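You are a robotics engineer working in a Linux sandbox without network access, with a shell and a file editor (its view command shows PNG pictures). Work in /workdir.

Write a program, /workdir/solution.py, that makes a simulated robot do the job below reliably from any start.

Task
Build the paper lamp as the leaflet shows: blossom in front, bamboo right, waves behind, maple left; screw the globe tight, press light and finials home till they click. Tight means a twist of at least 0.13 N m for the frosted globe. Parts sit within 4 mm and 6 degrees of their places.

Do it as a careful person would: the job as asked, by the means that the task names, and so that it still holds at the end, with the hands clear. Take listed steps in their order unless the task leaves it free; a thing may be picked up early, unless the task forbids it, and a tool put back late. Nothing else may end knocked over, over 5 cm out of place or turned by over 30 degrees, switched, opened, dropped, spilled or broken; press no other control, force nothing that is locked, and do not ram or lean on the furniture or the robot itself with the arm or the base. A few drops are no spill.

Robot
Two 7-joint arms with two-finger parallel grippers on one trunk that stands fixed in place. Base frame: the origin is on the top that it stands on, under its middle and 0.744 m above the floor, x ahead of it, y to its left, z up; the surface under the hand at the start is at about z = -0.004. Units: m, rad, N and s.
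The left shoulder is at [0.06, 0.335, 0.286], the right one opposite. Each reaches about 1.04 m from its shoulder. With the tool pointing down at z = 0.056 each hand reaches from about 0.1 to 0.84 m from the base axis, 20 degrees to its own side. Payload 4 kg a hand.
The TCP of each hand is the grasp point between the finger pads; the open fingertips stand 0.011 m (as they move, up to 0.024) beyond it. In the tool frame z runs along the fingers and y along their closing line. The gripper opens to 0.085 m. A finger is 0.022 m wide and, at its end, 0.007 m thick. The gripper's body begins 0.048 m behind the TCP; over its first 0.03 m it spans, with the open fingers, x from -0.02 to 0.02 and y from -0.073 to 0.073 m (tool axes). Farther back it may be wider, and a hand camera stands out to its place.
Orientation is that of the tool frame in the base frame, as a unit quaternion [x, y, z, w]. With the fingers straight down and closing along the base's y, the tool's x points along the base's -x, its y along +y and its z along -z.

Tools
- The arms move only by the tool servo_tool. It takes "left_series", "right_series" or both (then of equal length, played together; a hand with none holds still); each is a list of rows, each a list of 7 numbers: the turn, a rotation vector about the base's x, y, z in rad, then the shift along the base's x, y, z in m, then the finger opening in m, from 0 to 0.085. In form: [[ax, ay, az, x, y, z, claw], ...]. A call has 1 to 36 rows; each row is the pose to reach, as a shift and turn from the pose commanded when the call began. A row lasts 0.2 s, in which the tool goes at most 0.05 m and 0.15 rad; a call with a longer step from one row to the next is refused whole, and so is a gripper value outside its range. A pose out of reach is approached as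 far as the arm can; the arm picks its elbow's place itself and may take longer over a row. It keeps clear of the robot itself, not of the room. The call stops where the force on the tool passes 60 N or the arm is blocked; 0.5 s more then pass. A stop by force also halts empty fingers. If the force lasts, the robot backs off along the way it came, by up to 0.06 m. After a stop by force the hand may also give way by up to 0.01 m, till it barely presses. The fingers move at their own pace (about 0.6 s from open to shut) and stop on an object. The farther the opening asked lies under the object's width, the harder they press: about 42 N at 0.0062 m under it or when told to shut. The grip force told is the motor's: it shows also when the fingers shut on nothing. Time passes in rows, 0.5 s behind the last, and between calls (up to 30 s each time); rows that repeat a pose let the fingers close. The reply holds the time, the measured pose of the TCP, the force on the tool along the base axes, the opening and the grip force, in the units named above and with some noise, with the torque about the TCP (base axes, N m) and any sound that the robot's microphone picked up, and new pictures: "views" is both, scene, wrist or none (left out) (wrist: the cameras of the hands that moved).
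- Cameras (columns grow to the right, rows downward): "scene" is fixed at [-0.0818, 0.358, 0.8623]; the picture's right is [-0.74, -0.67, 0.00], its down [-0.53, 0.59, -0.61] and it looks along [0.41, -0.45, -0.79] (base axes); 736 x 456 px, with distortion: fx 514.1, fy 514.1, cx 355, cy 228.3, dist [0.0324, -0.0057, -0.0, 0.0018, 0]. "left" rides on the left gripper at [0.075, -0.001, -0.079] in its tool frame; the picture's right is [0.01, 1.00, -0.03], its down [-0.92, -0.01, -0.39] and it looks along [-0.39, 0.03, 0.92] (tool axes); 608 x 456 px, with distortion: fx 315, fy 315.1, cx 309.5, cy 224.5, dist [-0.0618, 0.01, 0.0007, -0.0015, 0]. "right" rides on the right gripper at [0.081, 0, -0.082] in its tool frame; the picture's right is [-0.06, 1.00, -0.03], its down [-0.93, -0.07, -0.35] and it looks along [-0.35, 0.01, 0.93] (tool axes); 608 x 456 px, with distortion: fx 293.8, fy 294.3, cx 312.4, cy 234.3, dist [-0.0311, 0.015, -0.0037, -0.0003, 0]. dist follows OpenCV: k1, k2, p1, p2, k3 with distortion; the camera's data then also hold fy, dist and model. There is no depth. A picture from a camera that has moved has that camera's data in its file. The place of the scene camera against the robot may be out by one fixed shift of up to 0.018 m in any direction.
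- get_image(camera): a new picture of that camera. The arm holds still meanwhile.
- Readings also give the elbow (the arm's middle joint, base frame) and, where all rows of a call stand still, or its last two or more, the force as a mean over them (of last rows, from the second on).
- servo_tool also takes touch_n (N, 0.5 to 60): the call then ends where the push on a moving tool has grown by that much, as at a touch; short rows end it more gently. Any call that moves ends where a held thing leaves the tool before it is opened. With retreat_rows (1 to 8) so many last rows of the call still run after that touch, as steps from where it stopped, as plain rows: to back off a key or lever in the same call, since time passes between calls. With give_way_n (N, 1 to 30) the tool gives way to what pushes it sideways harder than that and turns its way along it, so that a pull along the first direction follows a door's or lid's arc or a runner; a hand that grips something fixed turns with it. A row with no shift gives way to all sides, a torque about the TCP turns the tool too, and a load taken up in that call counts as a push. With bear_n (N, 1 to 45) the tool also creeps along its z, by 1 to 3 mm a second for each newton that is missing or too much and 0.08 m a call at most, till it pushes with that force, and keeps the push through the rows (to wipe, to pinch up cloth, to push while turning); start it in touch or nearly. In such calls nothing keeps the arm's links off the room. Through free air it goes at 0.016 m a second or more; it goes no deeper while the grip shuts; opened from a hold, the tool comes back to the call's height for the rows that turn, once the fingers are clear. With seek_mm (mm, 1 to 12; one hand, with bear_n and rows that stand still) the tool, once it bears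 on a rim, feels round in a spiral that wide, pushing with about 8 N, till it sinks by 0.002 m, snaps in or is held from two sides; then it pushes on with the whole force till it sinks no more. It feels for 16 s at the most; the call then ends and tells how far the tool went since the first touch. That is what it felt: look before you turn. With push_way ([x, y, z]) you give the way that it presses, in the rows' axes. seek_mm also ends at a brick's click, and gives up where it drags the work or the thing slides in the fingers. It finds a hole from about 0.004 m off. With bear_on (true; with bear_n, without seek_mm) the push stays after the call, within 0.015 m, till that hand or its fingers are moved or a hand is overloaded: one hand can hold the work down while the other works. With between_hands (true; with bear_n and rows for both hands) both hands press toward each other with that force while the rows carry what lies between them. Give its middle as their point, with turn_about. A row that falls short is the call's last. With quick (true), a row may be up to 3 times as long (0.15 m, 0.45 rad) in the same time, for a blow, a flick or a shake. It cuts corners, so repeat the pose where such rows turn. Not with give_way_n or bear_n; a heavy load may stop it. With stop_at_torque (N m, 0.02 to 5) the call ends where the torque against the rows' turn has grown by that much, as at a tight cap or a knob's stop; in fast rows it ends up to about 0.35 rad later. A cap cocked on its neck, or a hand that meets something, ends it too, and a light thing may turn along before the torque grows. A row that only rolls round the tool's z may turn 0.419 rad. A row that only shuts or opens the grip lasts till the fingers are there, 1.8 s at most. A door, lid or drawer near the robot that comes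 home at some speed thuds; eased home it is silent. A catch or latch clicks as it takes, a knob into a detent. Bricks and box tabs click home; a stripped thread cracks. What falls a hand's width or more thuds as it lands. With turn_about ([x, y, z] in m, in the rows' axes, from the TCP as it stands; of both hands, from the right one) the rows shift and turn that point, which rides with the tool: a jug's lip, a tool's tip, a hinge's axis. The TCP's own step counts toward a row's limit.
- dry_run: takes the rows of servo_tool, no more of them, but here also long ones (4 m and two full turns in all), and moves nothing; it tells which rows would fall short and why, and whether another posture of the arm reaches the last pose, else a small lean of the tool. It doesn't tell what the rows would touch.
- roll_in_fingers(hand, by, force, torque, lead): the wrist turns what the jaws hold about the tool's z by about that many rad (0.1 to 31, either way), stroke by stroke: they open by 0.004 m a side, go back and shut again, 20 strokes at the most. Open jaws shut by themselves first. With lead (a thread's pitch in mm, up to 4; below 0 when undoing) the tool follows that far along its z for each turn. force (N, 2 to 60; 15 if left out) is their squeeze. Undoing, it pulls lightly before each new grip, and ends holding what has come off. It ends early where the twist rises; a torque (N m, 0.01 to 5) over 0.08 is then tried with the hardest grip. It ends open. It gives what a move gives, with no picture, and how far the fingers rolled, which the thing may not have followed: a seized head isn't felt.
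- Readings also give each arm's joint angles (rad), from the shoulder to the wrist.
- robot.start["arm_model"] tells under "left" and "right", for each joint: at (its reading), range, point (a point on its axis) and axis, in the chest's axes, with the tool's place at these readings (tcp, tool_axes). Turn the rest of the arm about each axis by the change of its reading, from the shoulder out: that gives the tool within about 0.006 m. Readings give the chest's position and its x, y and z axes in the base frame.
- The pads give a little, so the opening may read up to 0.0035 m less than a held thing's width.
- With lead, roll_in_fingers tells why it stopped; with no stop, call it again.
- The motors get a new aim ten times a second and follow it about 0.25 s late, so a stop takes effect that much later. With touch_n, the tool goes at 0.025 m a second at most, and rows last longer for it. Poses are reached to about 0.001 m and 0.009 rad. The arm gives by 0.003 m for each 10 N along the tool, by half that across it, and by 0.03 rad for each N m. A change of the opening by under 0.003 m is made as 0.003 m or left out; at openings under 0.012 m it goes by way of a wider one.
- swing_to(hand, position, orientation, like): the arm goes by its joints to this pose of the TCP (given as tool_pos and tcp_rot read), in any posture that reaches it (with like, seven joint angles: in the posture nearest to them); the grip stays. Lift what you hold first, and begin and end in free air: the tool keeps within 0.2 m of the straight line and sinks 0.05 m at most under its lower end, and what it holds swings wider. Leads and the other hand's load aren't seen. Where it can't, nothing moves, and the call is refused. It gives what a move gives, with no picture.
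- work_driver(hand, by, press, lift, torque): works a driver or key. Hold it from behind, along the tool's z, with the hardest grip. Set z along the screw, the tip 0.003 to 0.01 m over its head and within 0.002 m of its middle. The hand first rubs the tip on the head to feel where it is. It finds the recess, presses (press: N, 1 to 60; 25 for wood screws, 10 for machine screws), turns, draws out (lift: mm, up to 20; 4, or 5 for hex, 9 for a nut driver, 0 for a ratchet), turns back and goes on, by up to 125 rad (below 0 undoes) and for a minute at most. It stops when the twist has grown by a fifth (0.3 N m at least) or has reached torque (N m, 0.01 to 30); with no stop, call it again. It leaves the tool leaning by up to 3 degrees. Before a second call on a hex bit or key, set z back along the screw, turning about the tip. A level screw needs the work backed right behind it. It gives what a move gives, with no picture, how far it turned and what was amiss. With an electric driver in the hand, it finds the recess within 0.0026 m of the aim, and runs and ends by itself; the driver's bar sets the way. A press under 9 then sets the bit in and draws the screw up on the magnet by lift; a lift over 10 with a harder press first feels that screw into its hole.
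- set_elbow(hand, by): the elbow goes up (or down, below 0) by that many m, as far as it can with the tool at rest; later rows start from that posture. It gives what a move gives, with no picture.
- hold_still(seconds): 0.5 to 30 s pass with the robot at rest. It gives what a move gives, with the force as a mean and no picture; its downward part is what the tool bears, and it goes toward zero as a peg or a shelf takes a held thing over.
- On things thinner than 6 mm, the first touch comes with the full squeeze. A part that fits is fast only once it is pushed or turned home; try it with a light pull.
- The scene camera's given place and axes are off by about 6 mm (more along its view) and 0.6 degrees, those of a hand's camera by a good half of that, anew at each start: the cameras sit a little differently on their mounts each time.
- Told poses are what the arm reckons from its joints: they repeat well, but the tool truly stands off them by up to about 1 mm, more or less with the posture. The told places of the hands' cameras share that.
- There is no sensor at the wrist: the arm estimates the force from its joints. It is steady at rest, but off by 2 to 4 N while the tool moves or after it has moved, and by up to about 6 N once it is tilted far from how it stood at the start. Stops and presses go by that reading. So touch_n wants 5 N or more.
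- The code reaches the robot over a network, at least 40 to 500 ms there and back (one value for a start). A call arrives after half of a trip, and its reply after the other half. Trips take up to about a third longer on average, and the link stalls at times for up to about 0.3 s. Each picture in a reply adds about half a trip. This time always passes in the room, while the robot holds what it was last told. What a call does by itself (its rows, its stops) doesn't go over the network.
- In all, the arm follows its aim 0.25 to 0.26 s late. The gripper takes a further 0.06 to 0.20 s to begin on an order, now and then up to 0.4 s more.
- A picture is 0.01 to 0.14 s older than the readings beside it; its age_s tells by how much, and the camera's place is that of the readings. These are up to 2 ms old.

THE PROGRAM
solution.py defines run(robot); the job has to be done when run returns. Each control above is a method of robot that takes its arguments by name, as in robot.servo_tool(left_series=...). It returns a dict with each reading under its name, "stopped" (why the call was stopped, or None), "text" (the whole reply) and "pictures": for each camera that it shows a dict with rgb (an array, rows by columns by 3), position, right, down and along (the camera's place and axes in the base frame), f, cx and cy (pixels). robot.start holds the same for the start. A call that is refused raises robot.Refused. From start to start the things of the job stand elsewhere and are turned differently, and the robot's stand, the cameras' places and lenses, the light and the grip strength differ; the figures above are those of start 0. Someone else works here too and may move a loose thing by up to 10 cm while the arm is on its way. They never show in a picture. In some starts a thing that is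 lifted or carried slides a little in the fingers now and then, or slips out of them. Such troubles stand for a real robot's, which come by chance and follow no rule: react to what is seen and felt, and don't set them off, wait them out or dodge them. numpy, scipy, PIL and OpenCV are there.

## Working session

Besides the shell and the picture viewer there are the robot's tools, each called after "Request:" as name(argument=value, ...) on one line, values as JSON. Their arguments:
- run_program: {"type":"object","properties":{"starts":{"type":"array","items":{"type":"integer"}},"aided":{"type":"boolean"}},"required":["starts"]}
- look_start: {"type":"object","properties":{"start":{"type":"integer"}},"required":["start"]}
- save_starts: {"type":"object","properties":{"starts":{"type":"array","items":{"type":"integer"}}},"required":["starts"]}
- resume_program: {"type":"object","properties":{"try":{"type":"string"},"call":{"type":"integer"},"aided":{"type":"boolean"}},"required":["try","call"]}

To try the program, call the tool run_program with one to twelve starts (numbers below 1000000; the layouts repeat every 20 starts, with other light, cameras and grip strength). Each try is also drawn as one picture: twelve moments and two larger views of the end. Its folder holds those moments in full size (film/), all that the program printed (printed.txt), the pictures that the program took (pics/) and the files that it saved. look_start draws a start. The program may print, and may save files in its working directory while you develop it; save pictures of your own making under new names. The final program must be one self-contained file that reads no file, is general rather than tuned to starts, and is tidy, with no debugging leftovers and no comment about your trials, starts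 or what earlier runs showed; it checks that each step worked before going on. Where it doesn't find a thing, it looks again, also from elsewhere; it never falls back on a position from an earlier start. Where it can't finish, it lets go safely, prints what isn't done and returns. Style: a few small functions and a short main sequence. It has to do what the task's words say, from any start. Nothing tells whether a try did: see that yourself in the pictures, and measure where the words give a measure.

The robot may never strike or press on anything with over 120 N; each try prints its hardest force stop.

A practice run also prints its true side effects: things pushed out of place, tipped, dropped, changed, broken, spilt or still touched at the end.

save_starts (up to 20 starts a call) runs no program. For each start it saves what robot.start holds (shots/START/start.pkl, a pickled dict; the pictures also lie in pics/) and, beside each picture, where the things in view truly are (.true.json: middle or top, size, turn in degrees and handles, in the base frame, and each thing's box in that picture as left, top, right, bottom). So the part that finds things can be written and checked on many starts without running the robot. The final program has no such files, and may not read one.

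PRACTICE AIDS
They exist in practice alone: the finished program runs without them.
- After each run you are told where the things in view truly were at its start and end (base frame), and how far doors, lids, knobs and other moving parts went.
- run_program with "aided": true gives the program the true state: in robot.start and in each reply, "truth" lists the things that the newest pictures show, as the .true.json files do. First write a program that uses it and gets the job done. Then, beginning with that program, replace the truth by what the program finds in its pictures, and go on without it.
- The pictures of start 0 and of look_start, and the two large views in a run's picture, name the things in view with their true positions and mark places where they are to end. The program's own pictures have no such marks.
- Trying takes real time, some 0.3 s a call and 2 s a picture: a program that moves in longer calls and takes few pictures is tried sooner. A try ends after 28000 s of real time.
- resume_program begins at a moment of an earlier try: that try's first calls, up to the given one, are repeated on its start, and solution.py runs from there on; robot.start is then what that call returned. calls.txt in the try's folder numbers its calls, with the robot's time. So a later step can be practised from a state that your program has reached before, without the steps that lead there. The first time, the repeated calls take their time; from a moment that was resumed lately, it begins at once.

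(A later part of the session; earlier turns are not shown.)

```bash
cd /workdir/dev; cat d_arm.py e_bench.py
```

```text
# ---------------------------------------------------------------- the arms

def line(start, goal, step=0.04, long_way=False):
    """Poses along the straight way from start to goal."""
    (yaw0, lean0), (yaw1, lean1) = yaw_and_lean(start.R), yaw_and_lean(goal.R)
    spin = wrap(yaw1 - yaw0)
    spin -= long_way * np.copysign(2 * np.pi, spin)
    n = int(max(length(goal.p - start.p), (abs(spin) + length(lean1 - lean0)) * min(0.28, 30 * step)) / step) + 1
    return [Pose(start.p + (goal.p - start.p) * f, down(yaw0 + spin * f, lean0 + (lean1 - lean0) * f))
            for f in np.arange(1, n + 1) / n]


def at_least(pose, height):
    return pose + UP * max(0, height - pose.p[2])


class Arm:
    """One arm with its hand and camera; load is the part that it holds, posed in the tool's frame."""

    def __init__(self, robot, side):
        self.robot, self.side, self.sign = robot, side, 1 if side == "left" else -1
        self.model = {key: np.array(value) for key, value in robot.start["arm_model"][side].items()}
        self.chest = np.array(robot.start["chest position"])
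        self.shoulder = self.chest + self.model["point"][1]
        self.opening, self.load, self.source, self.wood, self.clicked = OPEN, None, None, None, False
        self.read(robot.start)
        picture = robot.start["pictures"][side]
        axes = Rotation.from_matrix(np.transpose([picture[axis] for axis in ("right", "down", "along")]))
        self.mount = self.tool.inv @ Pose(picture["position"], axes.as_matrix())

    def read(self, reply):
        position, turned_by, self.q, self.force, self.width = (
            np.array(reply[f"{self.side}_{key}"]) for key in ("tool_pos", "tcp_rot", "joint angles", "ft_force", "grip_width"))
        self.tool, self.reply = Pose(position, Rotation.from_quat(turned_by).as_matrix()), reply
        dbg_read(self)  #dbg
        self.clicked |= "snap" in reply["text"] or "click" in reply["text"]
        if self.load and (self.width < 0.5 * self.load.kind.width or "left the tool" in reply["text"]):
            kind, point, self.load = self.load.kind, self.tool(self.load.middle), None
            raise Lost(f"the {kind.name} slipped out of the fingers", kind, point)
        return reply["stopped"]

    def call(self, control, **arguments):
        return self.read(getattr(self.robot, control)(hand=self.side, **arguments))

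    def look(self):
        return View(self, self.robot.get_image(camera=self.side)["pictures"][self.side])

    def reckon(self, q):
        """The tool's pose at joint angles q, and how it changes with them."""
        m, R, t, points, axes = self.model, np.eye(3), self.chest, [], []
        for step, point, axis in zip(turn(m["axis"] * (q - m["at"])[:, None]), m["point"], m["axis"]):
            points.append(R @ point + t)
            axes.append(R @ axis)
            R = R @ step
            t = points[-1] - R @ point
        tool = Pose(R @ m["tcp"] + t, R @ m["tool_axes"].T)
        return tool, np.hstack([np.cross(axes, tool.p - points), axes]).T

    def nearer(self, q, goal, free=1):
        """Joint angles one least step nearer to the goal, and how far off it q is."""
        tool, J = self.reckon(q)
        miss, J = np.r_[goal.p - tool.p, rotvec(goal.R @ tool.R.T)], J * free
        step = J.T @ np.linalg.solve(J @ J.T + 1e-5 * np.eye(6), miss)
        return q + step * 0.4 / max(0.4, np.abs(step).max()), length(miss)

    def allows(self, q, margin):
        return np.all((q > self.model["range"][:, 0] + margin) & (q < self.model["range"][:, 1] - margin))

    def posture(self, goal, margin=0.05):
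        """Joint angles for a tool pose with the elbow up, or None where the arm can't take it."""
        m = self.model
        upper, fore, hand = length(np.diff([*m["point"][[1, 3, 5]], m["tcp"]], axis=0))
        to = goal(-UP * hand) - self.shoulder
        bend = np.arccos(np.clip((to @ to - upper**2 - fore**2) / (2 * upper * fore), -1, 1))
        if not 0.4 < bend < m["range"][3, 1]:
            return None
        lift = np.arccos(unit(to)[2]) - np.arctan2(fore * np.sin(bend), upper + fore * np.cos(bend))
        q = vec(np.arctan2(to[1], to[0]) * m["axis"][0, 2], lift, 0, bend, 0, np.pi - lift - bend, 0)
        q[6] = wrap(yaw_and_lean(goal.R)[0] - yaw_and_lean(self.reckon(q)[0].R)[0]) * np.sign(m["axis"][6, 2])
        for _ in range(14):
            q, miss = self.nearer(q, goal, vec(1, 1, 0, 1, 1, 1, 1))
            if miss < 1e-3:
                return wrap(q) if self.allows(wrap(q), margin) else None
        return None

    def strain(self, q, poses):
        """How far the elbow would hang aside after these poses; endless where the arm would leave its range."""
        for pose in poses:
            q, miss = self.nearer(self.nearer(q, pose)[0], pose)
            if miss > 0.03 or not self.allows(q, 0.03):
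                return np.inf
        return abs(q[2] * np.sin(q[1]))

    def rows(self, rows, **options):
        series = [[*map(float, row), float(self.opening)] for row in rows]
        return self.read(self.robot.servo_tool(**{self.side + "_series": series}, **options))

    def play(self, poses, **options):
        """Goes through the poses; tells why it stopped short, if it did."""
        for i in range(0, len(poses), 36):
            stopped = self.rows([np.r_[rotvec(p.R @ self.tool.R.T), p.p - self.tool.p] for p in poses[i:i + 36]], **options)
            if stopped:
                return stopped
        return None

    def move(self, goal, step=0.04, **options):
        return self.play(line(self.tool, goal, step) + [goal], **options)

    def fingers(self, opening):
        self.opening = opening
        self.rows(np.zeros((2, 6)))

    def rise(self, height):
        if self.tool.p[2] < height - 0.003:
            self.move(at_least(self.tool, height))

    def travel(self, goal, height, opening=None):
        """Up to a height, across while the fingers take their opening, and straight down to the goal."""
        self.rise(height)
        over, self.opening = at_least(goal, height), opening or self.opening
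        ways = (line(self.tool, over, long_way=long_way) + line(over, goal) for long_way in (False, True))
        way = next((way for way in ways if self.strain(self.q, way) < 0.25), None)
        if way is None:
            self.move(self.tool + UP * 0.05)
            if not (self.swing(over + UP * 0.05) or self.swing(over)):
                self.detour(over)
            way = line(self.tool, over) + line(over, goal)
        self.play(way + [goal])
        if length(self.tool.p - goal.p) > 0.008 or length(rotvec(self.tool.R.T @ goal.R)) > 0.05:
            raise Mishap(f"the {self.side} hand did not get where it should")

    def swing(self, goal):
        """Tries to go to the goal by the joints, ending with the elbow up."""
        q, quaternion = self.posture(goal), Rotation.from_matrix(goal.R).as_quat()
        if q is None:
            return False
        try:
            log("swing", self.q, q)  #dbg
            self.call("swing_to", position=goal.p.tolist(), orientation=quaternion.tolist(), like=q.tolist())
        except self.robot.Refused:
            log("REFUSED")  #dbg
            return False
        return True

    def detour(self, goal):
        """Goes to a roomy place and there takes a posture from which the straight way leads to the goal."""
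        hubs = [Pose(self.shoulder + (0.33, -0.18 * self.sign, 0.15), down(yaw)) for yaw in np.arange(0, 6.28, 0.4)]
        hubs = [hub for hub in hubs if self.posture(hub) is not None]

        def effort(q, poses):
            return min(self.strain(q, poses), 9) + 0.02 * len(poses)

        self.move(min(hubs, key=lambda hub: effort(self.q, line(self.tool, hub))))
        self.swing(min(hubs, key=lambda hub: effort(self.posture(hub), line(hub, goal))))

    def over(self, point, bearing, height, offset=(0, 0)):
        """An upright tool pose with the point at an offset; at bearing 0 the camera is toward the shoulder."""
        x, y, _ = point - self.shoulder
        return Pose((*point[:2], height), down(np.arctan2(y, x) + self.sign * bearing)) @ Pose(-vec(*offset, 0))


# ---------------------------------------------------------------- what is where

INKS = {"blossom": -18, "bamboo": 125, "waves": -118, "maple": 13}


def cells(points):
    """Rows and columns of points in the maps of the bench."""
    i, j = np.moveaxis((points[..., :2] / CELL + (100.5, 400.5)).astype(int), -1, 0)
    return i.clip(0, 500), j.clip(0, 800)


def footprint(corners):
    return cv2.convexHull(np.int32(np.transpose(cells(corners)[::-1])))


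class Bench:
    """The arms, the loose parts and the lamp as far as it is built."""

    def __init__(self, robot):
        self.arms = [Arm(robot, "left"), Arm(robot, "right")]
        self.loose, self.built, self.parked = [], {}, []
        self.base = self.scale = self.kinds = None
        self.grid = ground((0.3, 0), (0.5, 0.8), CELL, 0)
        self.grain = np.zeros((*self.grid.shape[:2], 2), np.float32)
        self.area = np.zeros(self.grid.shape[:2], np.uint8)

    def others(self, *parts):
        return [p for p in [self.base, *self.built.values(), *self.loose] if p not in parts]

    def mm(self, *v):
        return vec(*v) * self.scale / 1000

    def clear_height(self, arm):
        """The TCP's height at which the hand and its load pass over everything."""
        top = max([0.19] + [part.pose(2 * part.kind.middle)[2] for part in self.built.values()])
        return top + 0.045 + (arm.load.kind.grip[2] if arm.load else 0)

    def park(self, arm):
        if arm not in self.parked:
            arm.travel(Pose((0.28, 0.56 * arm.sign, 0.38), down(1.5 * arm.sign)), 0.34)
            self.parked.append(arm)

    def clear_hands(self):
        for arm in self.arms:
            self.park(arm)

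    def travel(self, arm, goal, opening=None):
        for other in self.arms:
            if other is not arm:
                self.park(other)
        self.parked = [other for other in self.parked if other is not arm]
        arm.travel(goal, self.clear_height(arm), opening)

    def look_round(self, arm, point, height, stands):
        """Views of a point from stands, each a bearing and an offset."""
        return self.look_from(arm, [arm.over(point, bearing, height, offset) for bearing, *offset in stands], OPEN)

    def find_base(self, arm):
        """Finds the lamp base and calibrates the arm's camera on it."""
        for bearing, y in ((0.7, 0.05), (2.5, -0.1), (4.5, 0.2)):
            views = self.look_round(arm, vec(0.3, y * arm.sign, 0), 0.4, [(bearing, 0, 0)])
            match, pose, scale = spot_base(views[0])
            if match < 0.6:
                continue
            stands = [(0.8, 0.04, 0.12), (2.3, 0.04, -0.12), (3.9, 0.04, 0.12), (5.4, 0.04, -0.12)]
            views += self.look_round(arm, pose.p, 0.25, stands)
            told = arm.mount
            mount_from_pads(arm, views)
            pose, scale, quality = calibrate(arm, views, pose, scale)
            log("base", arm.side, match, pose.p, scale, quality)  #dbg
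            if quality > 0.8:
                ring = pose(np.array(circle(0.033, 0.03)) * scale)
                arm.wood = np.median(hue(np.concatenate([view.colours(ring)[view.shows(ring)] for view in views])), 0)
                self.scale = self.scale or scale
                self.kinds = self.kinds or kit_kinds(scale)
                self.base = Part(self.kinds["base"], pose)
                return views
            arm.mount = told
        raise Mishap("the lamp base was not found")

    def floor(self, middle, half):
        return ground(middle, half, CELL, self.base.pose.p[2] + TRAY)

    def side_of(self, arm):
        return self.base.pose.p + (0.04, 0.23 * arm.sign, 0)

    def survey(self):
        """Looks over both sides of the base and notes the parts there, and where the top is plain."""
        for arm in self.arms:
            arm.rise(0.38)
        for arm, names in zip(self.arms[::-1], (("panel", "slat"), ("post", "frame", "globe", "light", "finial"))):
            views = self.find_base(arm)
            views += self.look_round(arm, self.side_of(arm), 0.28, [(5.2, -0.02, 0), (3.1, -0.02, 0), (1.0, -0.02, 0)])
            for name in names:
                for _ in range(self.kinds[name].count):
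                    self.notice(find(self.kinds[name], views, self.floor(self.side_of(arm), (0.28, 0.27)), self.others()), views)
            for view in views:
                self.note_grain(view)
        corners = np.concatenate([part.pose(part.shape.corners[0]) for part in self.others()])
        cv2.fillConvexPoly(self.area, footprint(corners), 1)
        np.savez_compressed("maps.npz", grain=self.grain.astype(np.float16), area=self.area)  #dbg

    def notice(self, part, views):
        log("notice", part.kind.name, part.middle, part.upright, part.score, dbg_err(part))  #dbg
        if part.score > 0.17:
            part.ink = ink(part, views, self.others())
            self.loose.append(part)

    def note_grain(self, view):
        """Adds up how sharp the edges are that a view shows on the top: rims, holders and foreign things."""
        clear = view.clear.copy()
        for part in self.others():
            for corners in part.shape.corners:
                view.paint(clear, part.pose(corners), 0)
        clear = cv2.erode(clear, np.ones((7, 7)))
        sharp = np.minimum(cv2.morphologyEx(np.log(view.image[..., 1]), cv2.MORPH_GRADIENT, np.ones((3, 3))), 0.6)
        self.grain += sample(np.dstack([sharp * clear, clear]), view.project(self.grid + UP * (self.base.pose.p[2] + 2 * TRAY)))

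    def heights(self, *left_out):
        """Maps of the heights that a hand must keep above, and of those that it had better keep above."""
        table = self.base.pose.p[2]
        hard = np.full(self.area.shape, table, np.float32)
        solids = [part.pose(corners) for part in self.others(*left_out) for corners in part.shape.corners]
        for corners in sorted(solids, key=lambda c: c[:, 2].max()):
            cv2.fillConvexPoly(hard, footprint(corners), corners[:, 2].max())
        rough = self.grain[..., 0] > 0.22 * (self.grain[..., 1] + 0.1)
        abroad = cv2.distanceTransform(1 - self.area, cv2.DIST_L2, 5) * CELL
        soft = np.maximum(hard, table + np.maximum(0.02 * rough, np.clip(2.5 * (abroad - 0.05), 0, 0.27)))
        return hard, cv2.dilate(soft, np.ones((7, 7)))

    def free_spots(self, soft, room):
        """Places on the top with this much free room round them, the roomiest first."""
        free = cv2.distanceTransform(np.uint8(soft < self.base.pose.p[2] + 0.01), cv2.DIST_L2, 5) * CELL
        spots = []
        while free.max() > room and len(spots) < 10:
            spots.append(self.grid[np.unravel_index(free.argmax(), free.shape)])
            free[length(self.grid - spots[-1]) < 0.05] = 0
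        return [spot + UP * (self.base.pose.p[2] + TRAY) for spot in spots]

    def refit(self, part, views):
        """The part where the views show it: as before, or else close by."""
        others = self.others(part)
        same = polish(settle(part, views, others), views, others)
        near = find(part.kind, views, self.floor(part.middle, [0.005 + part.shape.size[0]] * 2), others)
        log("refit", part.kind.name, same.score, (same.middle - part.middle) * 1000, near.score, (near.middle - part.middle) * 1000, near.upright, dbg_err(same))  #dbg
        return near if near.score > 1.15 * same.score else same

    def check_lamp(self, views):
        """Corrects where the base is, with all that is built on it."""
        riders = [part for part in self.built.values() if part.kind.name == "frame"]
        seen = fit(self.base, views, (0.002, 0.002, 0.0001, 0, 0, 0.03), self.others(), riders=riders)
        log("  base", seen.score, (seen.pose.p - self.base.pose.p) * 1000, dbg_err(seen))  #dbg
        if seen.score > 0.25:
            for part in self.built.values():
                part.pose = seen.pose @ self.base.pose.inv @ part.pose
            self.base.pose = seen.pose

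    def look_from(self, arm, poses, opening=None):
        """Views from those of the poses that the arm can take high enough up."""
        views = []
        for pose in (at_least(pose, self.clear_height(arm)) for pose in poses):
            if arm.posture(pose) is not None:
                self.travel(arm, pose, opening)
                views.append(arm.look())
        return views

    def search(self, kind, near):
        """Looks for one more part of a kind: near a point first, then over both sides of the base."""
        own = min(self.arms, key=lambda arm: length(near - arm.shoulder))
        places = [(own, near, 0.16)] + [(arm, self.side_of(arm), 0.3) for arm in sorted(self.arms, key=lambda a: a is not own)]
        found = []
        for arm, point, half in places:
            views = self.look_round(arm, point, half, [(bearing, 0, 0) for bearing in (0.8, 2.4, 3.9, 5.5)])
            if views:
                found.append((find(kind, views, self.floor(point, (half, half)), self.others()), views))
                if found[-1][0].score > 0.3:
                    break
        part, views = max(found, key=lambda f: f[0].score)
        part.just_seen = True
        self.notice(part, views)


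# ---------------------------------------------------------------- choosing a grip

@functools.cache
def hand_points(opening, width):
    """Points on the hand and wrist, with a margin, while it closes from an opening to a width."""
    gap, tip = 500 * opening, 1000 * fingertip(width)
    boxes = [((-12, 12), (500 * width + 3, gap + 8), (tip - 6, tip)), ((-12, 12), (gap, gap + 15), (tip - 42, tip - 5)),
             ((-17, 17), (gap, gap + 36), (tip - 58, tip - 39)), ((-19, 19), (gap, gap * 0.6 + 53), (-60, tip - 56)),
             ((-19, 19), (40, gap * 0.3 + 64), (-100, -46)), ((-23, 23), (0, 45), (-100, -46)), ((-40, 40), (0, 27), (-200, -100)), ((-27, 27), (0, 41), (-200, -100)),
             ((-59, -35), (0, 20), (-124, -81)), ((40, 105), (0, 25), (-125, -78)), ((35, 85), (0, 50), (-175, -138)),
             ((-50, 50), (0, 50), (-360, -200))]
    points = []
    for box in boxes:
        step = 3 if box[2][1] > 0 else 5 if box[2][1] > -150 else 12
        lattice = np.stack(np.meshgrid(*(np.linspace(a, b, int((b - a) / step) + 2) for a, b in box)), -1).reshape(-1, 3)
        points.append(lattice[np.isclose(lattice[:, :, None], box).any((1, 2)) & (lattice[:, 1] >= 0)])
    points = np.concatenate(points) / 1000
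    return np.float32(np.r_[points, points * (1, -1, 1)])


SLACK = 0.012
MOST_LEAN = {"light": 0.3, "globe": 0.05, "post": 0.3, "slat": 0.15, "panel": 0.3, "frame": 0.3, "finial": 0.3}
Grip = collections.namedtuple("Grip", "tool width cost")
Plan = collections.namedtuple("Plan", "cost arm grip start end", defaults=[np.inf] + [None] * 4)


def grips(kind):
    """Tool poses in a part's frame: across it at many angles, and a round part also end to end."""
    offsets = (0, -0.03, 0.03) if kind.name == "slat" else (0,)
    for angle, depth, offset in itertools.product(np.radians(np.arange(-105, 106, 7.5)), kind.depths, offsets):
        tool = Pose(kind.grip + X * offset, down(0, Y * angle)) @ Pose(UP * (depth - fingertip(kind.width)))
        yield Grip(tool, kind.width, 400 * (kind.depths[0] - depth) + 100 * abs(offset))
    if not kind.period:
        width = kind.shape.size[2]
        yield Grip(Pose(kind.middle, down(0, X * np.pi / 2)) @ Pose(UP * (0.007 - fingertip(width))), width, 6)


def crowding(tool, width, maps, floor):
    """How badly the hand would fit in at this pose."""
    points = tool(hand_points(width + SLACK, width))
    at, z = cells(points), points[:, 2]
    hits = np.sum(z < np.maximum(maps[0][at], floor))
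    return np.cbrt(np.sum(z < maps[1][at])) + (25 + hits) * (hits > 0)


def best_hold(bench, arm, kind, poses, grip, maps, most_lean=1.1):
    """The least cost of a grip on a part in any of these poses, and that pose."""
    options, height = [], bench.clear_height(arm) + kind.grip[2]
    for pose in poses:
        tool = pose @ grip.tool
        lean, roll = np.arccos(np.clip(-tool.R[2, 2], -1, 1)), abs(tool.R[2, 1])
        if lean < most_lean and roll < 0.3:
            floor = pose(np.concatenate(kind.shape.corners))[:, 2].min() + 0.0003
            options.append((crowding(tool, grip.width, maps, floor) + 4 * lean + 8 * roll, pose, tool))
    for cost, pose, tool in sorted(options, key=lambda option: option[0]):
        if cost < 150 and all(arm.posture(p, 0.08) is not None for p in (tool, at_least(tool, height))):
            return cost, pose
    return np.inf, None


def spins(pose, step):
    return [pose @ Pose(R=turn(UP * yaw)) for yaw in np.arange(0, 6.28, step or np.pi / 12)]


def plan(bench, part, targets, maps, most_lean=1.1):
    """The cheapest way to carry a part to one of the target poses in one grip."""
    kind, pose, starts, best = part.kind, part.pose, [], Plan()
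    if not kind.period and not part.upright:
        pose = pose @ Pose(R=turn(UP * np.arctan2(pose.R[2, 1], pose.R[2, 0])))
    for arm, grip in itertools.product(bench.arms, grips(kind)):
        if max(-target.R[2] @ grip.tool.R[:, 2] for target in targets) > np.cos(most_lean):
            cost, start = best_hold(bench, arm, kind, spins(pose, kind.period), grip, maps)
            starts.append(Plan(cost + grip.cost + 4 * length(part.middle - arm.shoulder), arm, grip, start))
    for way in sorted(starts, key=lambda way: way.cost):
        if way.cost < best.cost:
            more, end = best_hold(bench, way.arm, kind, targets, way.grip, maps, most_lean)
            if way.cost + more < best.cost:
                best = way._replace(cost=way.cost + more, end=end)
    return best


def plan_next(bench, part, goal):
    """The next carry: straight to the goal, or else to a free spot where the part can be gripped anew."""
    kind, maps = part.kind, bench.heights(part)
    ways = [plan(bench, part, spins(goal, kind.period), maps, MOST_LEAN[kind.name])]
    standing = [pose for spot in bench.free_spots(maps[1], kind.shape.size[0] / 2) for pose in spins(Pose(spot), np.pi / 8)]
    if ways[0].cost > 20 and standing:
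        way = plan(bench, part, standing, maps)
        ways.append(way._replace(cost=way.cost + 5))
        if way.cost > 30 and not part.upright:
            lying = [pose @ Pose((-kind.middle[2], 0, kind.width / 2), LYING) for pose in standing]
            slant = min(grips(kind), key=lambda grip: abs(grip.tool.R[0, 2] - 0.5) + abs(grip.tool.R[2, 2] + 0.87) - 1e-3 * grip.cost)
            more, target = min((best_hold(bench, arm, kind, lying, slant, maps) for arm in bench.arms), key=lambda hold: hold[0])
            if target is not None:
                way = plan(bench, part, spins(target, np.pi / 2), maps)
                ways.append(way._replace(cost=way.cost + more + 15))
    return min(ways, key=lambda way: way.cost)
```

```bash
cd /workdir/dev; cat f_steps.py x_dbg.py; cat build.sh lg res.sh
```

```text
# ---------------------------------------------------------------- taking and putting

def held(arm):
    return arm.tool @ arm.load.pose


def carry(arm, pose, step=0.04, **options):
    return arm.move(pose @ arm.load.pose.inv, step, **options)


def check_load(arm, views):
    shift = slide(arm.load, views)
    log("  load", arm.load.kind.name, shift * 1000, dbg_err(Part(arm.load.kind, held(arm))))  #dbg
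    if length(shift) > 0.0018:
        arm.load.pose += shift


def confirm(bench, part, views):
    """Corrects where a loose part is; where it is gone or lies differently, the step has to begin anew."""
    seen = bench.refit(part, views)
    if seen.score < 0.2:
        if part.just_seen:
            return
        bench.loose.remove(part)
        raise Lost(f"the {part.kind.name} was not where it had been", part.kind, part.middle)
    turned_by = length(seen.pose.R[:, 2] - part.pose.R[:, 2])
    moved_by = length((seen.middle - part.middle)[:2])
    part.pose = min(spins(seen.pose, part.kind.period or 0.01), key=lambda pose: np.abs(pose.R - part.pose.R).sum())
    if turned_by > 0.4 or moved_by > 0.008:
        raise Mishap(f"the {part.kind.name} lies differently")


def take(bench, part, way):
    """Grips a loose part as planned, checking on it on the way down, and lifts it."""
    arm, grip, part.pose = way.arm, way.grip, way.start
    stands = [part.pose @ grip.tool @ Pose((0, side, -0.12)) for side in (-0.05, 0.05)]
    views = bench.look_from(arm, sorted(stands, key=lambda stand: length(stand.p - arm.tool.p)), OPEN)
    if len(views) < 2:
        views += bench.look_from(arm, [part.pose @ grip.tool], OPEN)
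    confirm(bench, part, views)
    bench.travel(arm, part.pose @ grip.tool + UP * 0.04, grip.width + SLACK)
    confirm(bench, part, views + [arm.look()])
    tool = part.pose @ grip.tool
    arm.move(tool + UP * 0.035)
    bench.loose.remove(part)
    if arm.move(tool, 0.004, touch_n=8):
        if arm.tool.p[2] > tool.p[2] + 0.005:
            raise Lost(f"the fingers met something beside the {part.kind.name}", part.kind, part.middle)
        arm.move(arm.tool + UP * 0.002)
    seat = arm.tool.inv(tool.p) * (1, 0, 1)
    arm.fingers(0)
    if abs(arm.width - grip.width) > 0.003:
        arm.fingers(grip.width + SLACK)
        raise Lost(f"the fingers missed the {part.kind.name}", part.kind, part.middle)
    arm.load, arm.source = Part(part.kind, grip.tool.inv + seat), part
    arm.move(arm.tool + UP * 0.025, 0.008)
    arm.rise(bench.clear_height(arm))


def let_go(bench, arm):
    """Opens the fingers and lifts the hand clear; gives the pose in which the part was left."""
    pose, arm.load = held(arm), None
    arm.fingers(arm.width + SLACK)
    arm.move(arm.tool + UP * 0.03, 0.01)
    arm.rise(bench.clear_height(arm))
    return pose


def set_down(bench, arm, pose):
    bench.travel(arm, pose @ arm.load.pose.inv + UP * 0.025)
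    check_load(arm, [arm.look()])
    carry(arm, pose + UP * -0.015, 0.002, touch_n=6)
    arm.source.pose, arm.source.just_seen = let_go(bench, arm), False
    bench.loose.append(arm.source)


def fetch(bench, parts, goal):
    """Takes the handiest of the parts in a grip that suits the goal; gives the arm and the goal as that grip turns it."""
    way, part = min(((plan_next(bench, part, goal), part) for part in parts), key=lambda choice: choice[0].cost)
    for _ in range(4):
        if way.arm is None:
            break
        log("PLAN", part.kind.name, part.middle, way.cost, way.arm.side, way.grip.tool.R[:, 2], way.grip.cost, "->", way.end.p)  #dbg
        take(bench, part, way)
        if np.allclose(way.end.p, goal.p):
            return way.arm, goal.inv @ way.end
        set_down(bench, way.arm, way.end)
        way = plan_next(bench, part, goal)
    raise Mishap(f"no hand can get at the {part.kind.name}")


def sight(bench, arm, entry):
    """Brings the load to just over its entry (a pose on the base), with two looks at it and at the lamp."""
    tool = bench.base.pose @ entry @ arm.load.pose.inv + UP * 0.08
    views = bench.look_from(arm, [tool + -0.035 * unit(tool.R[:, 0] * (1, 1, 0))]) or bench.look_from(arm, [tool])
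    bench.check_lamp(views)
    bench.travel(arm, bench.base.pose @ entry @ arm.load.pose.inv + UP * 0.022)
    views.append(arm.look())
    bench.check_lamp(views)
    check_load(arm, views)
    arm.clicked = False
    return views


def pin(bench, views, corner):
    """Where the foot of a post's pin is."""
    post = bench.built["post", corner]
    part = Part(bench.kinds["pin"], post.pose @ Pose(bench.mm(0, 0, 152)))
    seen = fit(part, views, (0.002, 0.002, 0.0005, 0, 0, 0), bench.others(post), (8, 4, 2, 1.5))
    log("  pin", corner, seen.score, (seen.pose.p - part.pose.p) * 1000)  #dbg
    return (seen if seen.score > 0.2 else part).pose.p


def short_of(arm, goal):
    return held(arm).p[2] - goal.p[2]


def sink(arm, goal, depth):
    """Lowers the load into a fit that is so deep, feeling round for the way in where it lands on the rim."""
    carry(arm, goal + UP * (depth + 0.008), 0.01)
    carry(arm, goal + UP * (depth - 0.007), 0.002, touch_n=6)
    rim = max(depth, short_of(arm, goal))
    for width in (4, 7, None):
        log("  sink", (held(arm).p - goal.p - UP * depth) * 1000)  #dbg
        if short_of(arm, goal) < rim - 0.0035:
            return
        if width:
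            arm.rows(np.zeros((2, 6)), bear_n=10, seek_mm=width, push_way=[0, 0, -1])
    raise Mishap(f"the {arm.load.kind.name} did not go in")


def lower(arm, goal, leeway):
    """Straight down till the load bears, which it should within a leeway of the goal."""
    arm.move(arm.tool + UP * (-short_of(arm, goal) - 0.008), 0.004, touch_n=10)
    log("  lower", (held(arm).p - goal.p) * 1000)  #dbg
    if not -0.005 < short_of(arm, goal) < leeway:
        raise Mishap(f"the {arm.load.kind.name} did not bear where it should")


def press_home(arm):
    """Presses down till it clicks."""
    for force in (25, 35, 45, 45):
        if not arm.clicked:
            arm.rows(np.zeros((6, 6)), bear_n=force, push_way=[0, 0, -1])
            log("  press", force, arm.tool.p * 1000, arm.force)  #dbg
    if not arm.clicked:
        raise Mishap(f"the {arm.load.kind.name} did not click home")


def put_light(bench, arm, place, slot):
    sight(bench, arm, place + bench.mm(0, 0, 20))
    sink(arm, bench.base.pose @ place, 0.02 * bench.scale)
    lower(arm, bench.base.pose @ place, 0.012)
    press_home(arm)


def put_globe(bench, arm, place, slot):
    sight(bench, arm, place + bench.mm(0, 0, 11))
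    sink(arm, bench.base.pose @ place, 0.0115 * bench.scale)
    for by in (16, 5, 3):
        stopped = arm.call("roll_in_fingers", by=by, lead=1.5, torque=0.18)
        if stopped:
            break
    log("  globe", (held(arm).p - (bench.base.pose @ place).p) * 1000, dbg_twist(arm), dbg_twist(arm))  #dbg


def put_post(bench, arm, place, slot):
    sight(bench, arm, place + bench.mm(0, 0, 20))
    sink(arm, bench.base.pose @ place, 0.02 * bench.scale)
    lower(arm, bench.base.pose @ place, 0.004)


def put_board(bench, arm, place, slot):
    """Slides a slat or panel down its grooves; one corner goes in first, which gives the other more room."""
    top = bench.mm(162)[0] - place.p[2]
    views = sight(bench, arm, place + UP * (top + 0.005))
    ends = sorted(range(4), key=lambda i: length(bench.built["post", i].pose.p - bench.base.pose(place.p)))[:2]
    near, far = sorted((pin(bench, views, i) for i in ends), key=lambda p: length(p - views[-1].camera.p))
    along = unit((near - far) * (1, 1, 0))
    R = bench.base.pose.R @ place.R
    R = turn(arc(R[:, 0] * np.sign(R[:, 0] @ along), along)) @ R
    half = arm.load.shape.size[0] / 2
    corner = Pose(near - along * (0.05 * bench.scale - half))
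    tilted = corner @ Pose(R=turn(np.cross(UP, along) * 0.09)) @ Pose(-along * half, R)
    level = corner @ Pose(-along * half, R)
    carry(arm, tilted + (UP * 0.004 - along * 0.0013), 0.01)
    path = [tilted + (UP * -0.005 - along * 0.0013), tilted + (UP * -0.005 + along * 0.0015),
            level + (UP * -0.005 + along * 0.0015), level + UP * -0.006, level + UP * -0.02]
    tools = [arm.tool] + [pose @ arm.load.pose.inv for pose in path]
    stopped = arm.play([pose for a, b in zip(tools, tools[1:]) for pose in line(a, b, 0.0015)], touch_n=7)
    log("  board", stopped, (held(arm).p - level.p) * 1000)  #dbg
    if stopped:
        raise Mishap(f"the {arm.load.kind.name} caught on a post")
    depth = min(top + 0.002, arm.tool.p[2] - held(arm).p[2] + 0.076 - 0.02 * bench.scale)
    carry(arm, level + UP * -depth, 0.005, touch_n=12)
    log("  board", depth, (held(arm).p - level.p) * 1000)  #dbg
    if arm.load.kind.name == "panel":
        lower(arm, bench.base.pose @ place, 0.004)


def put_frame(bench, arm, place, slot):
    views = sight(bench, arm, place + bench.mm(0, 0, 20))
    pins = bench.base.pose.inv([pin(bench, views[:1], i) for i in range(4)])
    yaw = np.mean([a * p[1] - b * p[0] for (a, b), p in zip(CORNERS, pins)]) / (0.1 * bench.scale)
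    goal = bench.base.pose @ Pose(pins.mean(0), turn(UP * yaw) @ place.R)
    sink(arm, goal, 0.02 * bench.scale)
    lower(arm, goal, 0.004)


def put_finial(bench, arm, place, slot):
    views = sight(bench, arm, place + bench.mm(0, 0, 12))
    goal = Pose(pin(bench, views, slot) + bench.mm(0, 0, 8), bench.base.pose.R @ place.R)
    sink(arm, goal, 0.012 * bench.scale)
    lower(arm, goal, 0.009)
    press_home(arm)
    log("  finial", (held(arm).p - goal.p) * 1000)  #dbg


def leaflet():
    """The steps in their order: part, slot, place on the base (mm, and quarter turns), and how it is put there."""
    sides = {"blossom": (-50, 0, 1), "bamboo": (0, -50, 0), "waves": (50, 0, 1), "maple": (0, 50, 0)}
    yield "light", 0, (0, 0, 10, 0), put_light
    yield "globe", 0, (0, 0, 56, 0), put_globe
    yield from (("post", i, (50 * a, 50 * b, 10, 0), put_post) for i, (a, b) in enumerate(CORNERS))
    for name, z in (("slat", 30), ("panel", 62)):
        yield from ((name, side, (x, y, z, quarters), put_board) for side, (x, y, quarters) in sides.items())
    yield "frame", 0, (0, 0, 162, 1), put_frame
    yield from (("finial", i, (50 * a, 50 * b, 170, 0), put_finial) for i, (a, b) in enumerate(CORNERS))


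def print_on(panel):
    angle = np.degrees(np.arctan2(panel.ink[1], panel.ink[0]))
    return min(INKS, key=lambda name: abs(wrap(INKS[name] - angle, 360)))


def inspect(bench, arm, part):
    """Whether a look from aside shows the part in its place."""
    inward = (bench.base.pose.p - part.pose.p) @ arm.tool.R[:, 1]
    views = [arm.look()] + bench.look_from(arm, [arm.tool @ Pose(Y * np.copysign(0.08, inward))])
    bench.check_lamp(views)
    dbg_built(bench, views, part)  #dbg


def build(bench, name, slot, where, put):
    kind, place = bench.kinds[name], Pose(bench.mm(*where[:3]), turn(UP * where[3] * np.pi / 2))
    parts = [part for part in bench.loose if part.kind is kind and (name != "panel" or print_on(part) == slot)]
    if not parts:
        raise Lost(f"the {name} was not found", kind, bench.base.pose.p)
    arm, spin = fetch(bench, parts, bench.base.pose @ place + UP * (0.07 if name == "slat" else 0.004))
    for tries_left in (3, 2, 1, 0):
        try:
            put(bench, arm, place @ Pose(R=spin.R), slot)
            break
        except Mishap as trouble:
            log("RETRY", trouble)  #dbg
            if not (arm.load and tries_left):
                raise
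    let_go(bench, arm)
    bench.built[name, slot] = Part(kind, bench.base.pose @ place)
    inspect(bench, arm, bench.built[name, slot])


def put_back(bench):
    for arm in bench.arms:
        if arm.load:
            set_down(bench, arm, arm.source.pose)


def do_step(bench, step):
    """Does a step of the leaflet, beginning anew after each mishap."""
    trouble = None
    for _ in range(6):
        try:
            log("STEP", step[:2])  #dbg
            put_back(bench)
            if isinstance(trouble, Lost):
                bench.search(trouble.kind, trouble.point)
            return build(bench, *step)
        except Mishap as mishap:
            log("MISHAP", mishap)  #dbg
            dbg_slip(bench, mishap)  #dbg
            trouble = mishap
    raise trouble


def run(robot):
    bench, steps = Bench(robot), list(leaflet())
    try:
        dbg_resume(bench, steps)  #dbg
        bench.survey()
        while steps:
            dbg_state(bench, steps)  #dbg
            do_step(bench, steps[0])
            steps.pop(0)
    except (Mishap, robot.Refused) as trouble:
        print(f"Stopped: {trouble}. Not done:", ", ".join(f"{name} ({slot})" for name, slot, *_ in steps))
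    for finish in (put_back, Bench.clear_hands):
        try:
            finish(bench)
        except (Mishap, robot.Refused) as trouble:
            print(f"While clearing up: {trouble}.")


import pickle, time
cv2.setNumThreads(1)
np.set_printoptions(precision=3, suppress=True, linewidth=200)
DBG = dict(time=0, truth=[], n=0, bench=None)
def _f(a):
    if isinstance(a, (float, np.floating)): return f"{a:.3f}"
    if isinstance(a, np.ndarray): return "[" + " ".join(f"{x:.3f}" if np.abs(a).max() < 0.7 else f"{x:.1f}" for x in a.ravel()) + "]"
    return str(a)
def log(*a):
    with open("log.txt", "a") as f: print(f"{DBG['time']:.0f} #{DBG['n']}", *map(_f, a), file=f)
def dbg_read(arm):
    r = arm.reply; DBG["time"] = r["time"]
    extra = [l for l in r["text"].split("\n") if not l.startswith(("left", "right", "chest", "time"))]
    if extra and r["time"] > 0: log("   >", arm.side[0], arm.tool.p, "F", arm.force, "|".join(extra)[:260])
def dbg_err(part):
    T = [t for t in DBG["truth"] if part.kind.name in t["name"]]
    if not T: return "-"
    t = min(T, key=lambda t: length(part.middle - t["centre"]))
    return "err" + _f((part.middle - t["centre"]) * 1000) + (f" tilt{t['tilt']}" if t["tilt"] else "")
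def _look(self):
    r = self.robot.get_image(camera=self.side); pic = r["pictures"][self.side]
    DBG["truth"] = r.get("truth") or []; DBG["n"] += 1; B = DBG["bench"]
    P = lambda p: (p.kind.name, p.pose.p, p.pose.R)
    jpg = cv2.imencode(".jpg", pic["rgb"][..., ::-1], [cv2.IMWRITE_JPEG_QUALITY, 97, cv2.IMWRITE_JPEG_SAMPLING_FACTOR, cv2.IMWRITE_JPEG_SAMPLING_FACTOR_444])[1]
    pickle.dump(dict(pic=dict(pic, rgb=None), jpg=jpg, p=self.tool.p, R=self.tool.R, w=self.width, q=self.q, truth=DBG["truth"], side=self.side,
                     mount=(self.mount.p, self.mount.R), wood=self.wood, scale=B.scale, load=self.load and P(self.load),
                     parts=[P(p) for p in B.others() if p], nbuilt=len(B.built)), open(f"v{DBG['n']}.pkl", "wb"))
    return View(self, pic)
Arm.look = _look
_init = Bench.__init__
def _binit(self, robot): _init(self, robot); DBG["bench"] = self
Bench.__init__ = _binit
def dbg_others(bench, views):
    out = []
    for p in bench.loose:
        o = bench.others(p)
        if views[0].shows(p.pose(p.shape.points[::7]), o).mean() > 0.8: out.append(f"{p.kind.name[:3]}{settle(p, views, o).score / p.score:.1f}")
    log("  others", *out)
def dbg_built(bench, arm, part):
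    v = arm.look(); s = fit(part, [v], (0.002, 0.002, 0.002, 0.01, 0.01, 0.01), bench.others(part))
    log("BUILT", part.kind.name, s.score, (s.middle - part.middle) * 1000, dbg_err(part), "cpu", time.process_time())
def dbg_load(arm, views):
    b = arm.load; vs = [v.from_tool() for v in views]
    n = fit(b, vs, (0.0003, 0.0003, 0.0003, 0.001, 0.001, 0.001), reaches=(3, 2))
    s = fit(b, vs, (0.002, 0.0005, 0.002, 0.005, 0.05, 0.005), reaches=(10, 6, 3, 2))
    log("  load", b.kind.name, n.score, s.score, (s.pose.p - b.pose.p) * 1000, rotvec(s.pose.R @ b.pose.R.T)[1], dbg_err(Part(b.kind, held(arm))), "w", float(arm.width))
def dbg_twist(arm):
    arm.fingers(0); arm.rows([[0, 0, -0.03 * i, 0, 0, 0] for i in range(1, 5)]); a = arm.reply[arm.side + "_moment"][2]
    arm.fingers(arm.width + 0.012); return a - arm.reply[arm.side + "_moment"][2]
def dbg_end(bench):
    for arm in bench.arms:
        if arm not in bench.parked:
            arm.look(); log("END", [(t["name"][-5:], t["centre"], t["tilt"]) for t in DBG["truth"] if t["tilt"] > 4])
def dbg_built(bench, views, part):
    o = bench.others(part)
    s = [fit(Part(part.kind, part.pose + UP * z), views, (0.0005, 0.0005, 0.0005, 0.002, 0.002, 0.002), o, (3, 2)) for z in (0, 0.004, 0.008, 0.02)]
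    log("BUILT", part.kind.name, np.array([x.score for x in s]), (s[0].middle - part.middle) * 1000, dbg_err(part), "cpu", time.process_time())
class Quit(Mishap): pass
def dbg_slip(bench, m):
    if "slipped" in str(m): dbg_end(bench)
class Counting:
    def __init__(s, r): s.r = r
    def __getattr__(s, k):
        if k not in ("start", "Refused"): DBG["calls"] = DBG.get("calls", 0) + 1
        return getattr(s.r, k)
def dbg_state(bench, steps):
    P = lambda p: (p.kind.name, p.pose.p, p.pose.R, p.score, getattr(p, "ink", None))
    log("STATE", len(steps), "call", DBG["calls"])
    pickle.dump(dict(steps=len(steps), scale=bench.scale, base=P(bench.base), loose=[P(p) for p in bench.loose], built={k: P(p) for k, p in bench.built.items()}, calls=DBG["calls"], n=DBG["n"],
                     arms=[(a.mount.p, a.mount.R, a.wood, a.opening, a in bench.parked) for a in bench.arms]), open(f"state{len(steps)}.pkl", "wb"))
RESUME = None
def dbg_resume(bench, steps):
    if not RESUME: return
    import base64, io
    d = pickle.loads(base64.b64decode(RESUME[0])); m = np.load(io.BytesIO(base64.b64decode(RESUME[1]))); open("maps.npz", "wb").write(base64.b64decode(RESUME[1]))
    bench.scale = d["scale"]; bench.kinds = K = kit_kinds(bench.scale); bench.grain = m["grain"].astype(np.float32); bench.area = m["area"]; DBG["calls"] = d["calls"]; DBG["n"] = d["n"]
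    def mk(p):
        q = Part(K[p[0]], Pose(p[1], p[2]), p[3]); q.ink = p[4]; return q
    bench.base = mk(d["base"]); bench.loose = [mk(p) for p in d["loose"]]; bench.built = {k: mk(p) for k, p in d["built"].items()}
    for a, (p, R, wood, opening, parked) in zip(bench.arms, d["arms"]):
        a.mount, a.wood, a.opening = Pose(p, R), wood, opening
        if parked: bench.parked.append(a)
    del steps[:len(steps) - d["steps"]]; bench.survey = lambda: None
_run = run
def run(robot): _run(Counting(robot))
#!/bin/bash
cd /workdir
if [ "$1" = dbg ]; then (echo 'import os; os.environ["OPENBLAS_NUM_THREADS"]="1"'; cat dev/[a-g]_*.py dev/x_dbg.py $2) > solution.py; else cat dev/[a-g]_*.py | grep -v '#dbg$' > solution.py; fi
python3 -m py_compile solution.py && wc -l solution.py; d=bak/$(date +%d%H%M); mkdir -p $d; cp dev/[a-g]_*.py $d
#!/bin/bash
# lg run/start [regex]  : compact log
f=/workdir/runs/${1/\//_start}/log.txt
grep -E "${2:-.}" $f | sed -e 's/stopped in row [0-9]* ([a-z]* hand): the force on the tool changed.*/TOUCH/; s/stopped in row [0-9]* ([a-z]* hand): /STOP /; s/the [a-z]* tool went since the first touch/went/; s/; the commanded pose.*//; s/\([[ -]\)0\./\1./g' | cut -c1-190
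#!/bin/bash
# res.sh run/start stepsleft [extra.py] : debug build that resumes from that state; prints the call number
d=/workdir/runs/${1/\//_start}
python3 - <<P > /tmp/res.py
import base64,pickle,sys
print("RESUME =",[base64.b64encode(open("$d/"+f,"rb").read()) for f in ("state$2.pkl","maps.npz")])
print("call",pickle.load(open("$d/state$2.pkl","rb"))["calls"],file=sys.stderr)
P
[ -n "$3" ] && cat $3 >> /tmp/res.py
/workdir/dev/build.sh dbg /tmp/res.py
```

```bash
cd /workdir; for s in 2 5; do echo == $s; dev/lg 018/$s | awk '/STEP \(.post/{f=1} f' | grep -v swing | head -70; done
```

```text
== 2
479 #38 STEP ('post', 0)
479 #38 PLAN post [.337 .071 .084] 1.735 left [.0 .0 -1.0] .000 -> [.312 -.142 .009]
494 #40 refit post .307 [.0 -1.0 .0] .226 [.0 -1.0 .0] True err[-.1 -1.2 .7]
496 #41 refit post .274 [.405 -.118 .141] .251 [.389 -.123 .147] True err[.3 -1.3 .8]
509 #42   base .734 [.182 -.169 .011] err[-.0 .2 1.2]
511 #43   base .686 [-.260 .436 .036] err[-.3 .7 1.3]
511 #43   load post [-1.0 .0 1.0] err[-1.3 .2 .7]
515 #43   sink [.1 -.4 -7.6]
517 #43    > l [.311 -.142 .140] F [3.3 1.5 .0] TOUCH
517 #43   lower [.088 -.533 .568]
523 #45   base .582 [-.214 -.205 -.017] err[-.5 .5 1.3]
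523 #45 BUILT post [.405 .386 .378 .350] [.8 -.2 .1] err[-.559 .242 .135] cpu 21.433
523 #45 STATE 16 call 189
523 #45 STEP ('post', 1)
523 #45 PLAN post [.335 .018 .084] 1.864 left [.0 .0 -1.0] .000 -> [.300 -.048 .010]
529 #47 refit post .276 [-2.6 2.3 -6.0] .411 [-8.9 -2.2 .1] True err[4.6 3.6 -5.5]
529 #47 MISHAP the post lies differently
529 #47 STEP ('post', 1)
529 #47 PLAN post [.326 .016 .084] 1.850 left [.0 .0 -1.0] .000 -> [.300 -.048 .010]
536 #49 refit post .412 [.9 .1 -.1] .406 [1.3 .5 -.2] True err[-.8 -.7 .6]
539 #50 refit post .478 [.500 .496 -.097] .480 [.501 .498 -.206] True err[-.261 -.231 .503]
553 #51   base .624 [.076 .352 .010] err[-.4 .8 1.3]
555 #52   base .605 [-.179 -.278 .025] err[-.6 .5 1.3]
555 #52   load post [-1.0 .0 1.0] err[-.9 -.3 1.4]
559 #52   sink [.0 -.4 -7.2]
561 #52    > l [.299 -.048 .140] F [.6 -1.0 1.5] TOUCH
561 #52   lower [-.339 -.385 .332]
567 #54   base .583 [.047 -.163 .009] err[-.6 .4 1.3]
567 #54 BUILT post [.419 .412 .408 .386] [.313 -.168 .243] err[-.438 .398 .180] cpu 23.871
567 #54 STATE 15 call 217
567 #54 STEP ('post', 2)
567 #54 PLAN post [.408 .069 .084] 1.932 left [.0 .0 -1.0] .000 -> [.217 -.154 .010]
573 #56 refit post .074 [-.5 4.0 -6.1] .038 [-.5 -21.8 .1] True err[2.8 26.9 -5.4] tilt9
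573 #56 MISHAP the post was not where it had been
573 #56 STEP ('post', 2)
633 #68 notice post [.395 -.005 .084] True .142 err[-.614 .566 .583] tilt9
633 #68 PLAN post [.406 .017 .084] 2.049 left [.0 .0 -1.0] .000 -> [.217 -.154 .010]
648 #70 refit post .084 [2.9 -.7 .0] .049 [-1.5 23.8 .1] True err[13.1 22.3 .6] tilt9
648 #70 MISHAP the post was not where it had been
648 #70 STEP ('post', 2)
708 #82 notice post [.396 -.005 .084] True .354 err[.5 1.1 .7] tilt9
708 #82 PLAN post [.396 -.005 .084] 2.044 right [.0 .0 -1.0] .000 -> [.217 -.154 .010]
719 #84 refit post .101 [-3.3 -2.0 -6.0] .082 [-1.7 -3.2 -.0] True err[-2.8 -.9 -5.3] tilt9
722 #85 refit post .096 [-3.1 -1.0 -6.0] .124 [4.9 8.8 -.0] True err[-4.6 -11.9 -5.3]
725 #85    > r [.396 -.005 .171] F [.2 1.0 1.4] TOUCH
725 #85 MISHAP the fingers met something beside the post
725 #85 STEP ('post', 2)
754 #89 notice post [.398 .006 .084] True .528 err[-.4 -.0 1.0]
754 #89 PLAN post [.398 .006 .084] 2.054 left [.0 .0 -1.0] .000 -> [.217 -.154 .010]
782 #91 refit post .476 [-.407 .460 .089] .473 [-.422 .451 -.151] True err[-.8 .4 1.1]
784 #92 refit post .454 [-.003 .210 .121] .447 [-.051 .214 -.252] True err[-.8 .6 1.2]
787 #92    > l [.399 .003 .179] F [2.5 .6 -1.2] TOUCH
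787 #92 MISHAP the fingers met something beside the post
787 #92 STEP ('post', 2)
806 #96 notice post [.398 .005 .084] True .450 err[-.3 -.5 .8]
806 #96 PLAN post [.398 .005 .084] 2.055 left [.0 .0 -1.0] .000 -> [.217 -.154 .010]
812 #98 refit post .366 [-.210 .268 -.076] .367 [-.205 .266 -.167] True err[-.5 -.3 .8]
815 #99 refit post .443 [-.007 -.051 -.095] .398 [.389 .335 -.158] True err[-.544 -.308 .668]
818 #99    > l [.398 .005 .163] F [.6 .5 .8] TOUCH
818 #99 MISHAP the fingers met something beside the post
818 #99 STEP ('post', 2)
848 #103 notice post [.398 .006 .084] True .459 err[-.4 -.2 .9]
848 #103 PLAN post [.398 .006 .084] 2.053 left [.0 .0 -1.0] .000 -> [.217 -.154 .010]
867 #105 refit post .471 [-.5 .9 .1] .477 [-3.8 1.1 5.9] True err[-.9 .7 1.0]
870 #106 refit post .446 [-.067 .271 .053] .444 [-.054 .272 -.083] True err[-1.0 1.0 1.0]
873 #106    > l [.400 .004 .180] F [1.5 .3 -.2] TOUCH
873 #106 MISHAP the fingers met something beside the post
== 5
385 #38 STEP ('post', 0)
385 #38 PLAN post [.367 .114 .088] 1.706 left [.0 .0 -1.0] .000 -> [.395 -.146 .010]
390 #40 refit post .267 [.6 -1.2 .0] .089 [.6 -1.3 -.2] True err[.4 -1.0 .9]
392 #41 refit post .306 [.399 -.016 .151] .083 [3.5 -3.8 5.6] True err[.8 -1.0 1.0]
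409 #42   base .737 [-.7 -.3 -.0] err[-.8 -.2 .7]
411 #43   base .671 [.8 .2 -.0] err[.048 .003 .650]
411 #43   load post [-2.5 .0 2.0] err[-.9 .1 .9] tilt1
415 #43    > l [.394 -.146 .164] F [.7 .8 .9] TOUCH
415 #43   sink [.8 .3 -3.5]
418 #43    > l [.395 -.146 .146] F [-1.2 -1.6 1.3] TOUCH
418 #43   lower [.9 .2 -1.9]
424 #45   base .647 [-.553 .188 -.055] err[-.505 .191 .595]
424 #45 BUILT post [.400 .381 .375 .353] [.576 -.220 .169] err[-.345 -.329 .364] cpu 25.416
424 #45 STATE 16 call 170
424 #45 STEP ('post', 1)
424 #45 PLAN post [.376 .060 .088] 1.852 left [.0 .0 -1.0] .000 -> [.392 -.046 .010]
428 #47 refit post .341 [-1.8 -2.9 .1] .350 [-4.6 -3.3 -.6] True err[2.3 -2.7 1.0]
431 #48 refit post .337 [-.047 .176 -.057] .375 [-6.8 1.1 5.4] True err[2.2 -2.6 .9]
438 #48 MISHAP the fingers missed the post
438 #48 STEP ('post', 1)
458 #52 notice post [.372 .059 .087] True .417 err[-.7 -.1 .5]
458 #52 PLAN post [.372 .059 .087] 1.849 left [.0 .0 -1.0] .000 -> [.392 -.046 .010]
464 #54 refit post .285 [1.1 .4 .0] .130 [1.2 .4 -.1] True err[.427 .278 .516]
467 #55 refit post .233 [.139 .640 .021] .129 [.096 .622 -.080] True err[.6 .9 .5]
489 #56   base .310 [.1 4.2 .0] err[-.4 4.4 .6]
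491 #56    > l [.403 -.040 .215] F [7.8 12.9 36.5] heard: thud, thud, thud, thud
491 #56 RETRY the left hand did not get where it should
494 #57   base .295 [.5 -3.7 -.0] err[.106 .654 .595]
497 #57 RETRY the left hand did not get where it should
500 #58   base .307 [-.8 .1 -.0] err[-.7 .8 .6]
502 #58 RETRY the left hand did not get where it should
505 #59   base .297 [-.162 -.659 -.000] err[-.8 .1 .6]
508 #59 RETRY the left hand did not get where it should
508 #59 MISHAP the left hand did not get where it should
508 #59 STEP ('post', 1)
516 #60   load post [1.0 .0 -.0] err[-7.9 .5 -3.8] tilt12
520 #60    > l [.374 .060 .132] F [-2.2 1.2 2.5] TOUCH
525 #60 PLAN post [.440 .127 .088] 1.908 left [.0 .0 -1.0] .000 -> [.392 -.046 .010]
533 #62 refit post .044 [-4.9 -4.6 -6.0] .005 [-23.6 -.8 -.4] True err[85.4 60.2 77.9] tilt90
533 #62 MISHAP the post was not where it had been
533 #62 STEP ('post', 1)
591 #74 notice post [.279 -.128 .093] True .040 err[-114.0 19.5 2.4] tilt3
591 #74 PLAN post [.374 .060 .078] 1.918 left [.0 .0 -1.0] .000 -> [.392 -.046 .010]
606 #76 refit post .079 [.5 -1.4 .0] .034 [17.0 -11.1 15.9] True err[24.2 -2.9 73.5] tilt90
606 #76 MISHAP the post was not where it had been
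606 #76 STEP ('post', 1)
679 #88 notice post [.300 -.101 .087] True .056 err[-92.8 47.5 -3.5] tilt3
679 #88 PLAN post [.421 .071 .088] 1.957 left [.0 .0 -1.0] .000 -> [.392 -.046 .010]
694 #90 refit post .040 [-1.4 -3.9 -.0] .033 [-21.5 -20.8 5.4] True err[69.1 5.2 83.9] tilt90
694 #90 MISHAP the post was not where it had been
694 #90 STEP ('post', 1)
764 #102 notice post [.404 -.109 .087] True .041 err[10.6 38.8 -3.6] tilt3
764 #102 MISHAP the post was not found
```

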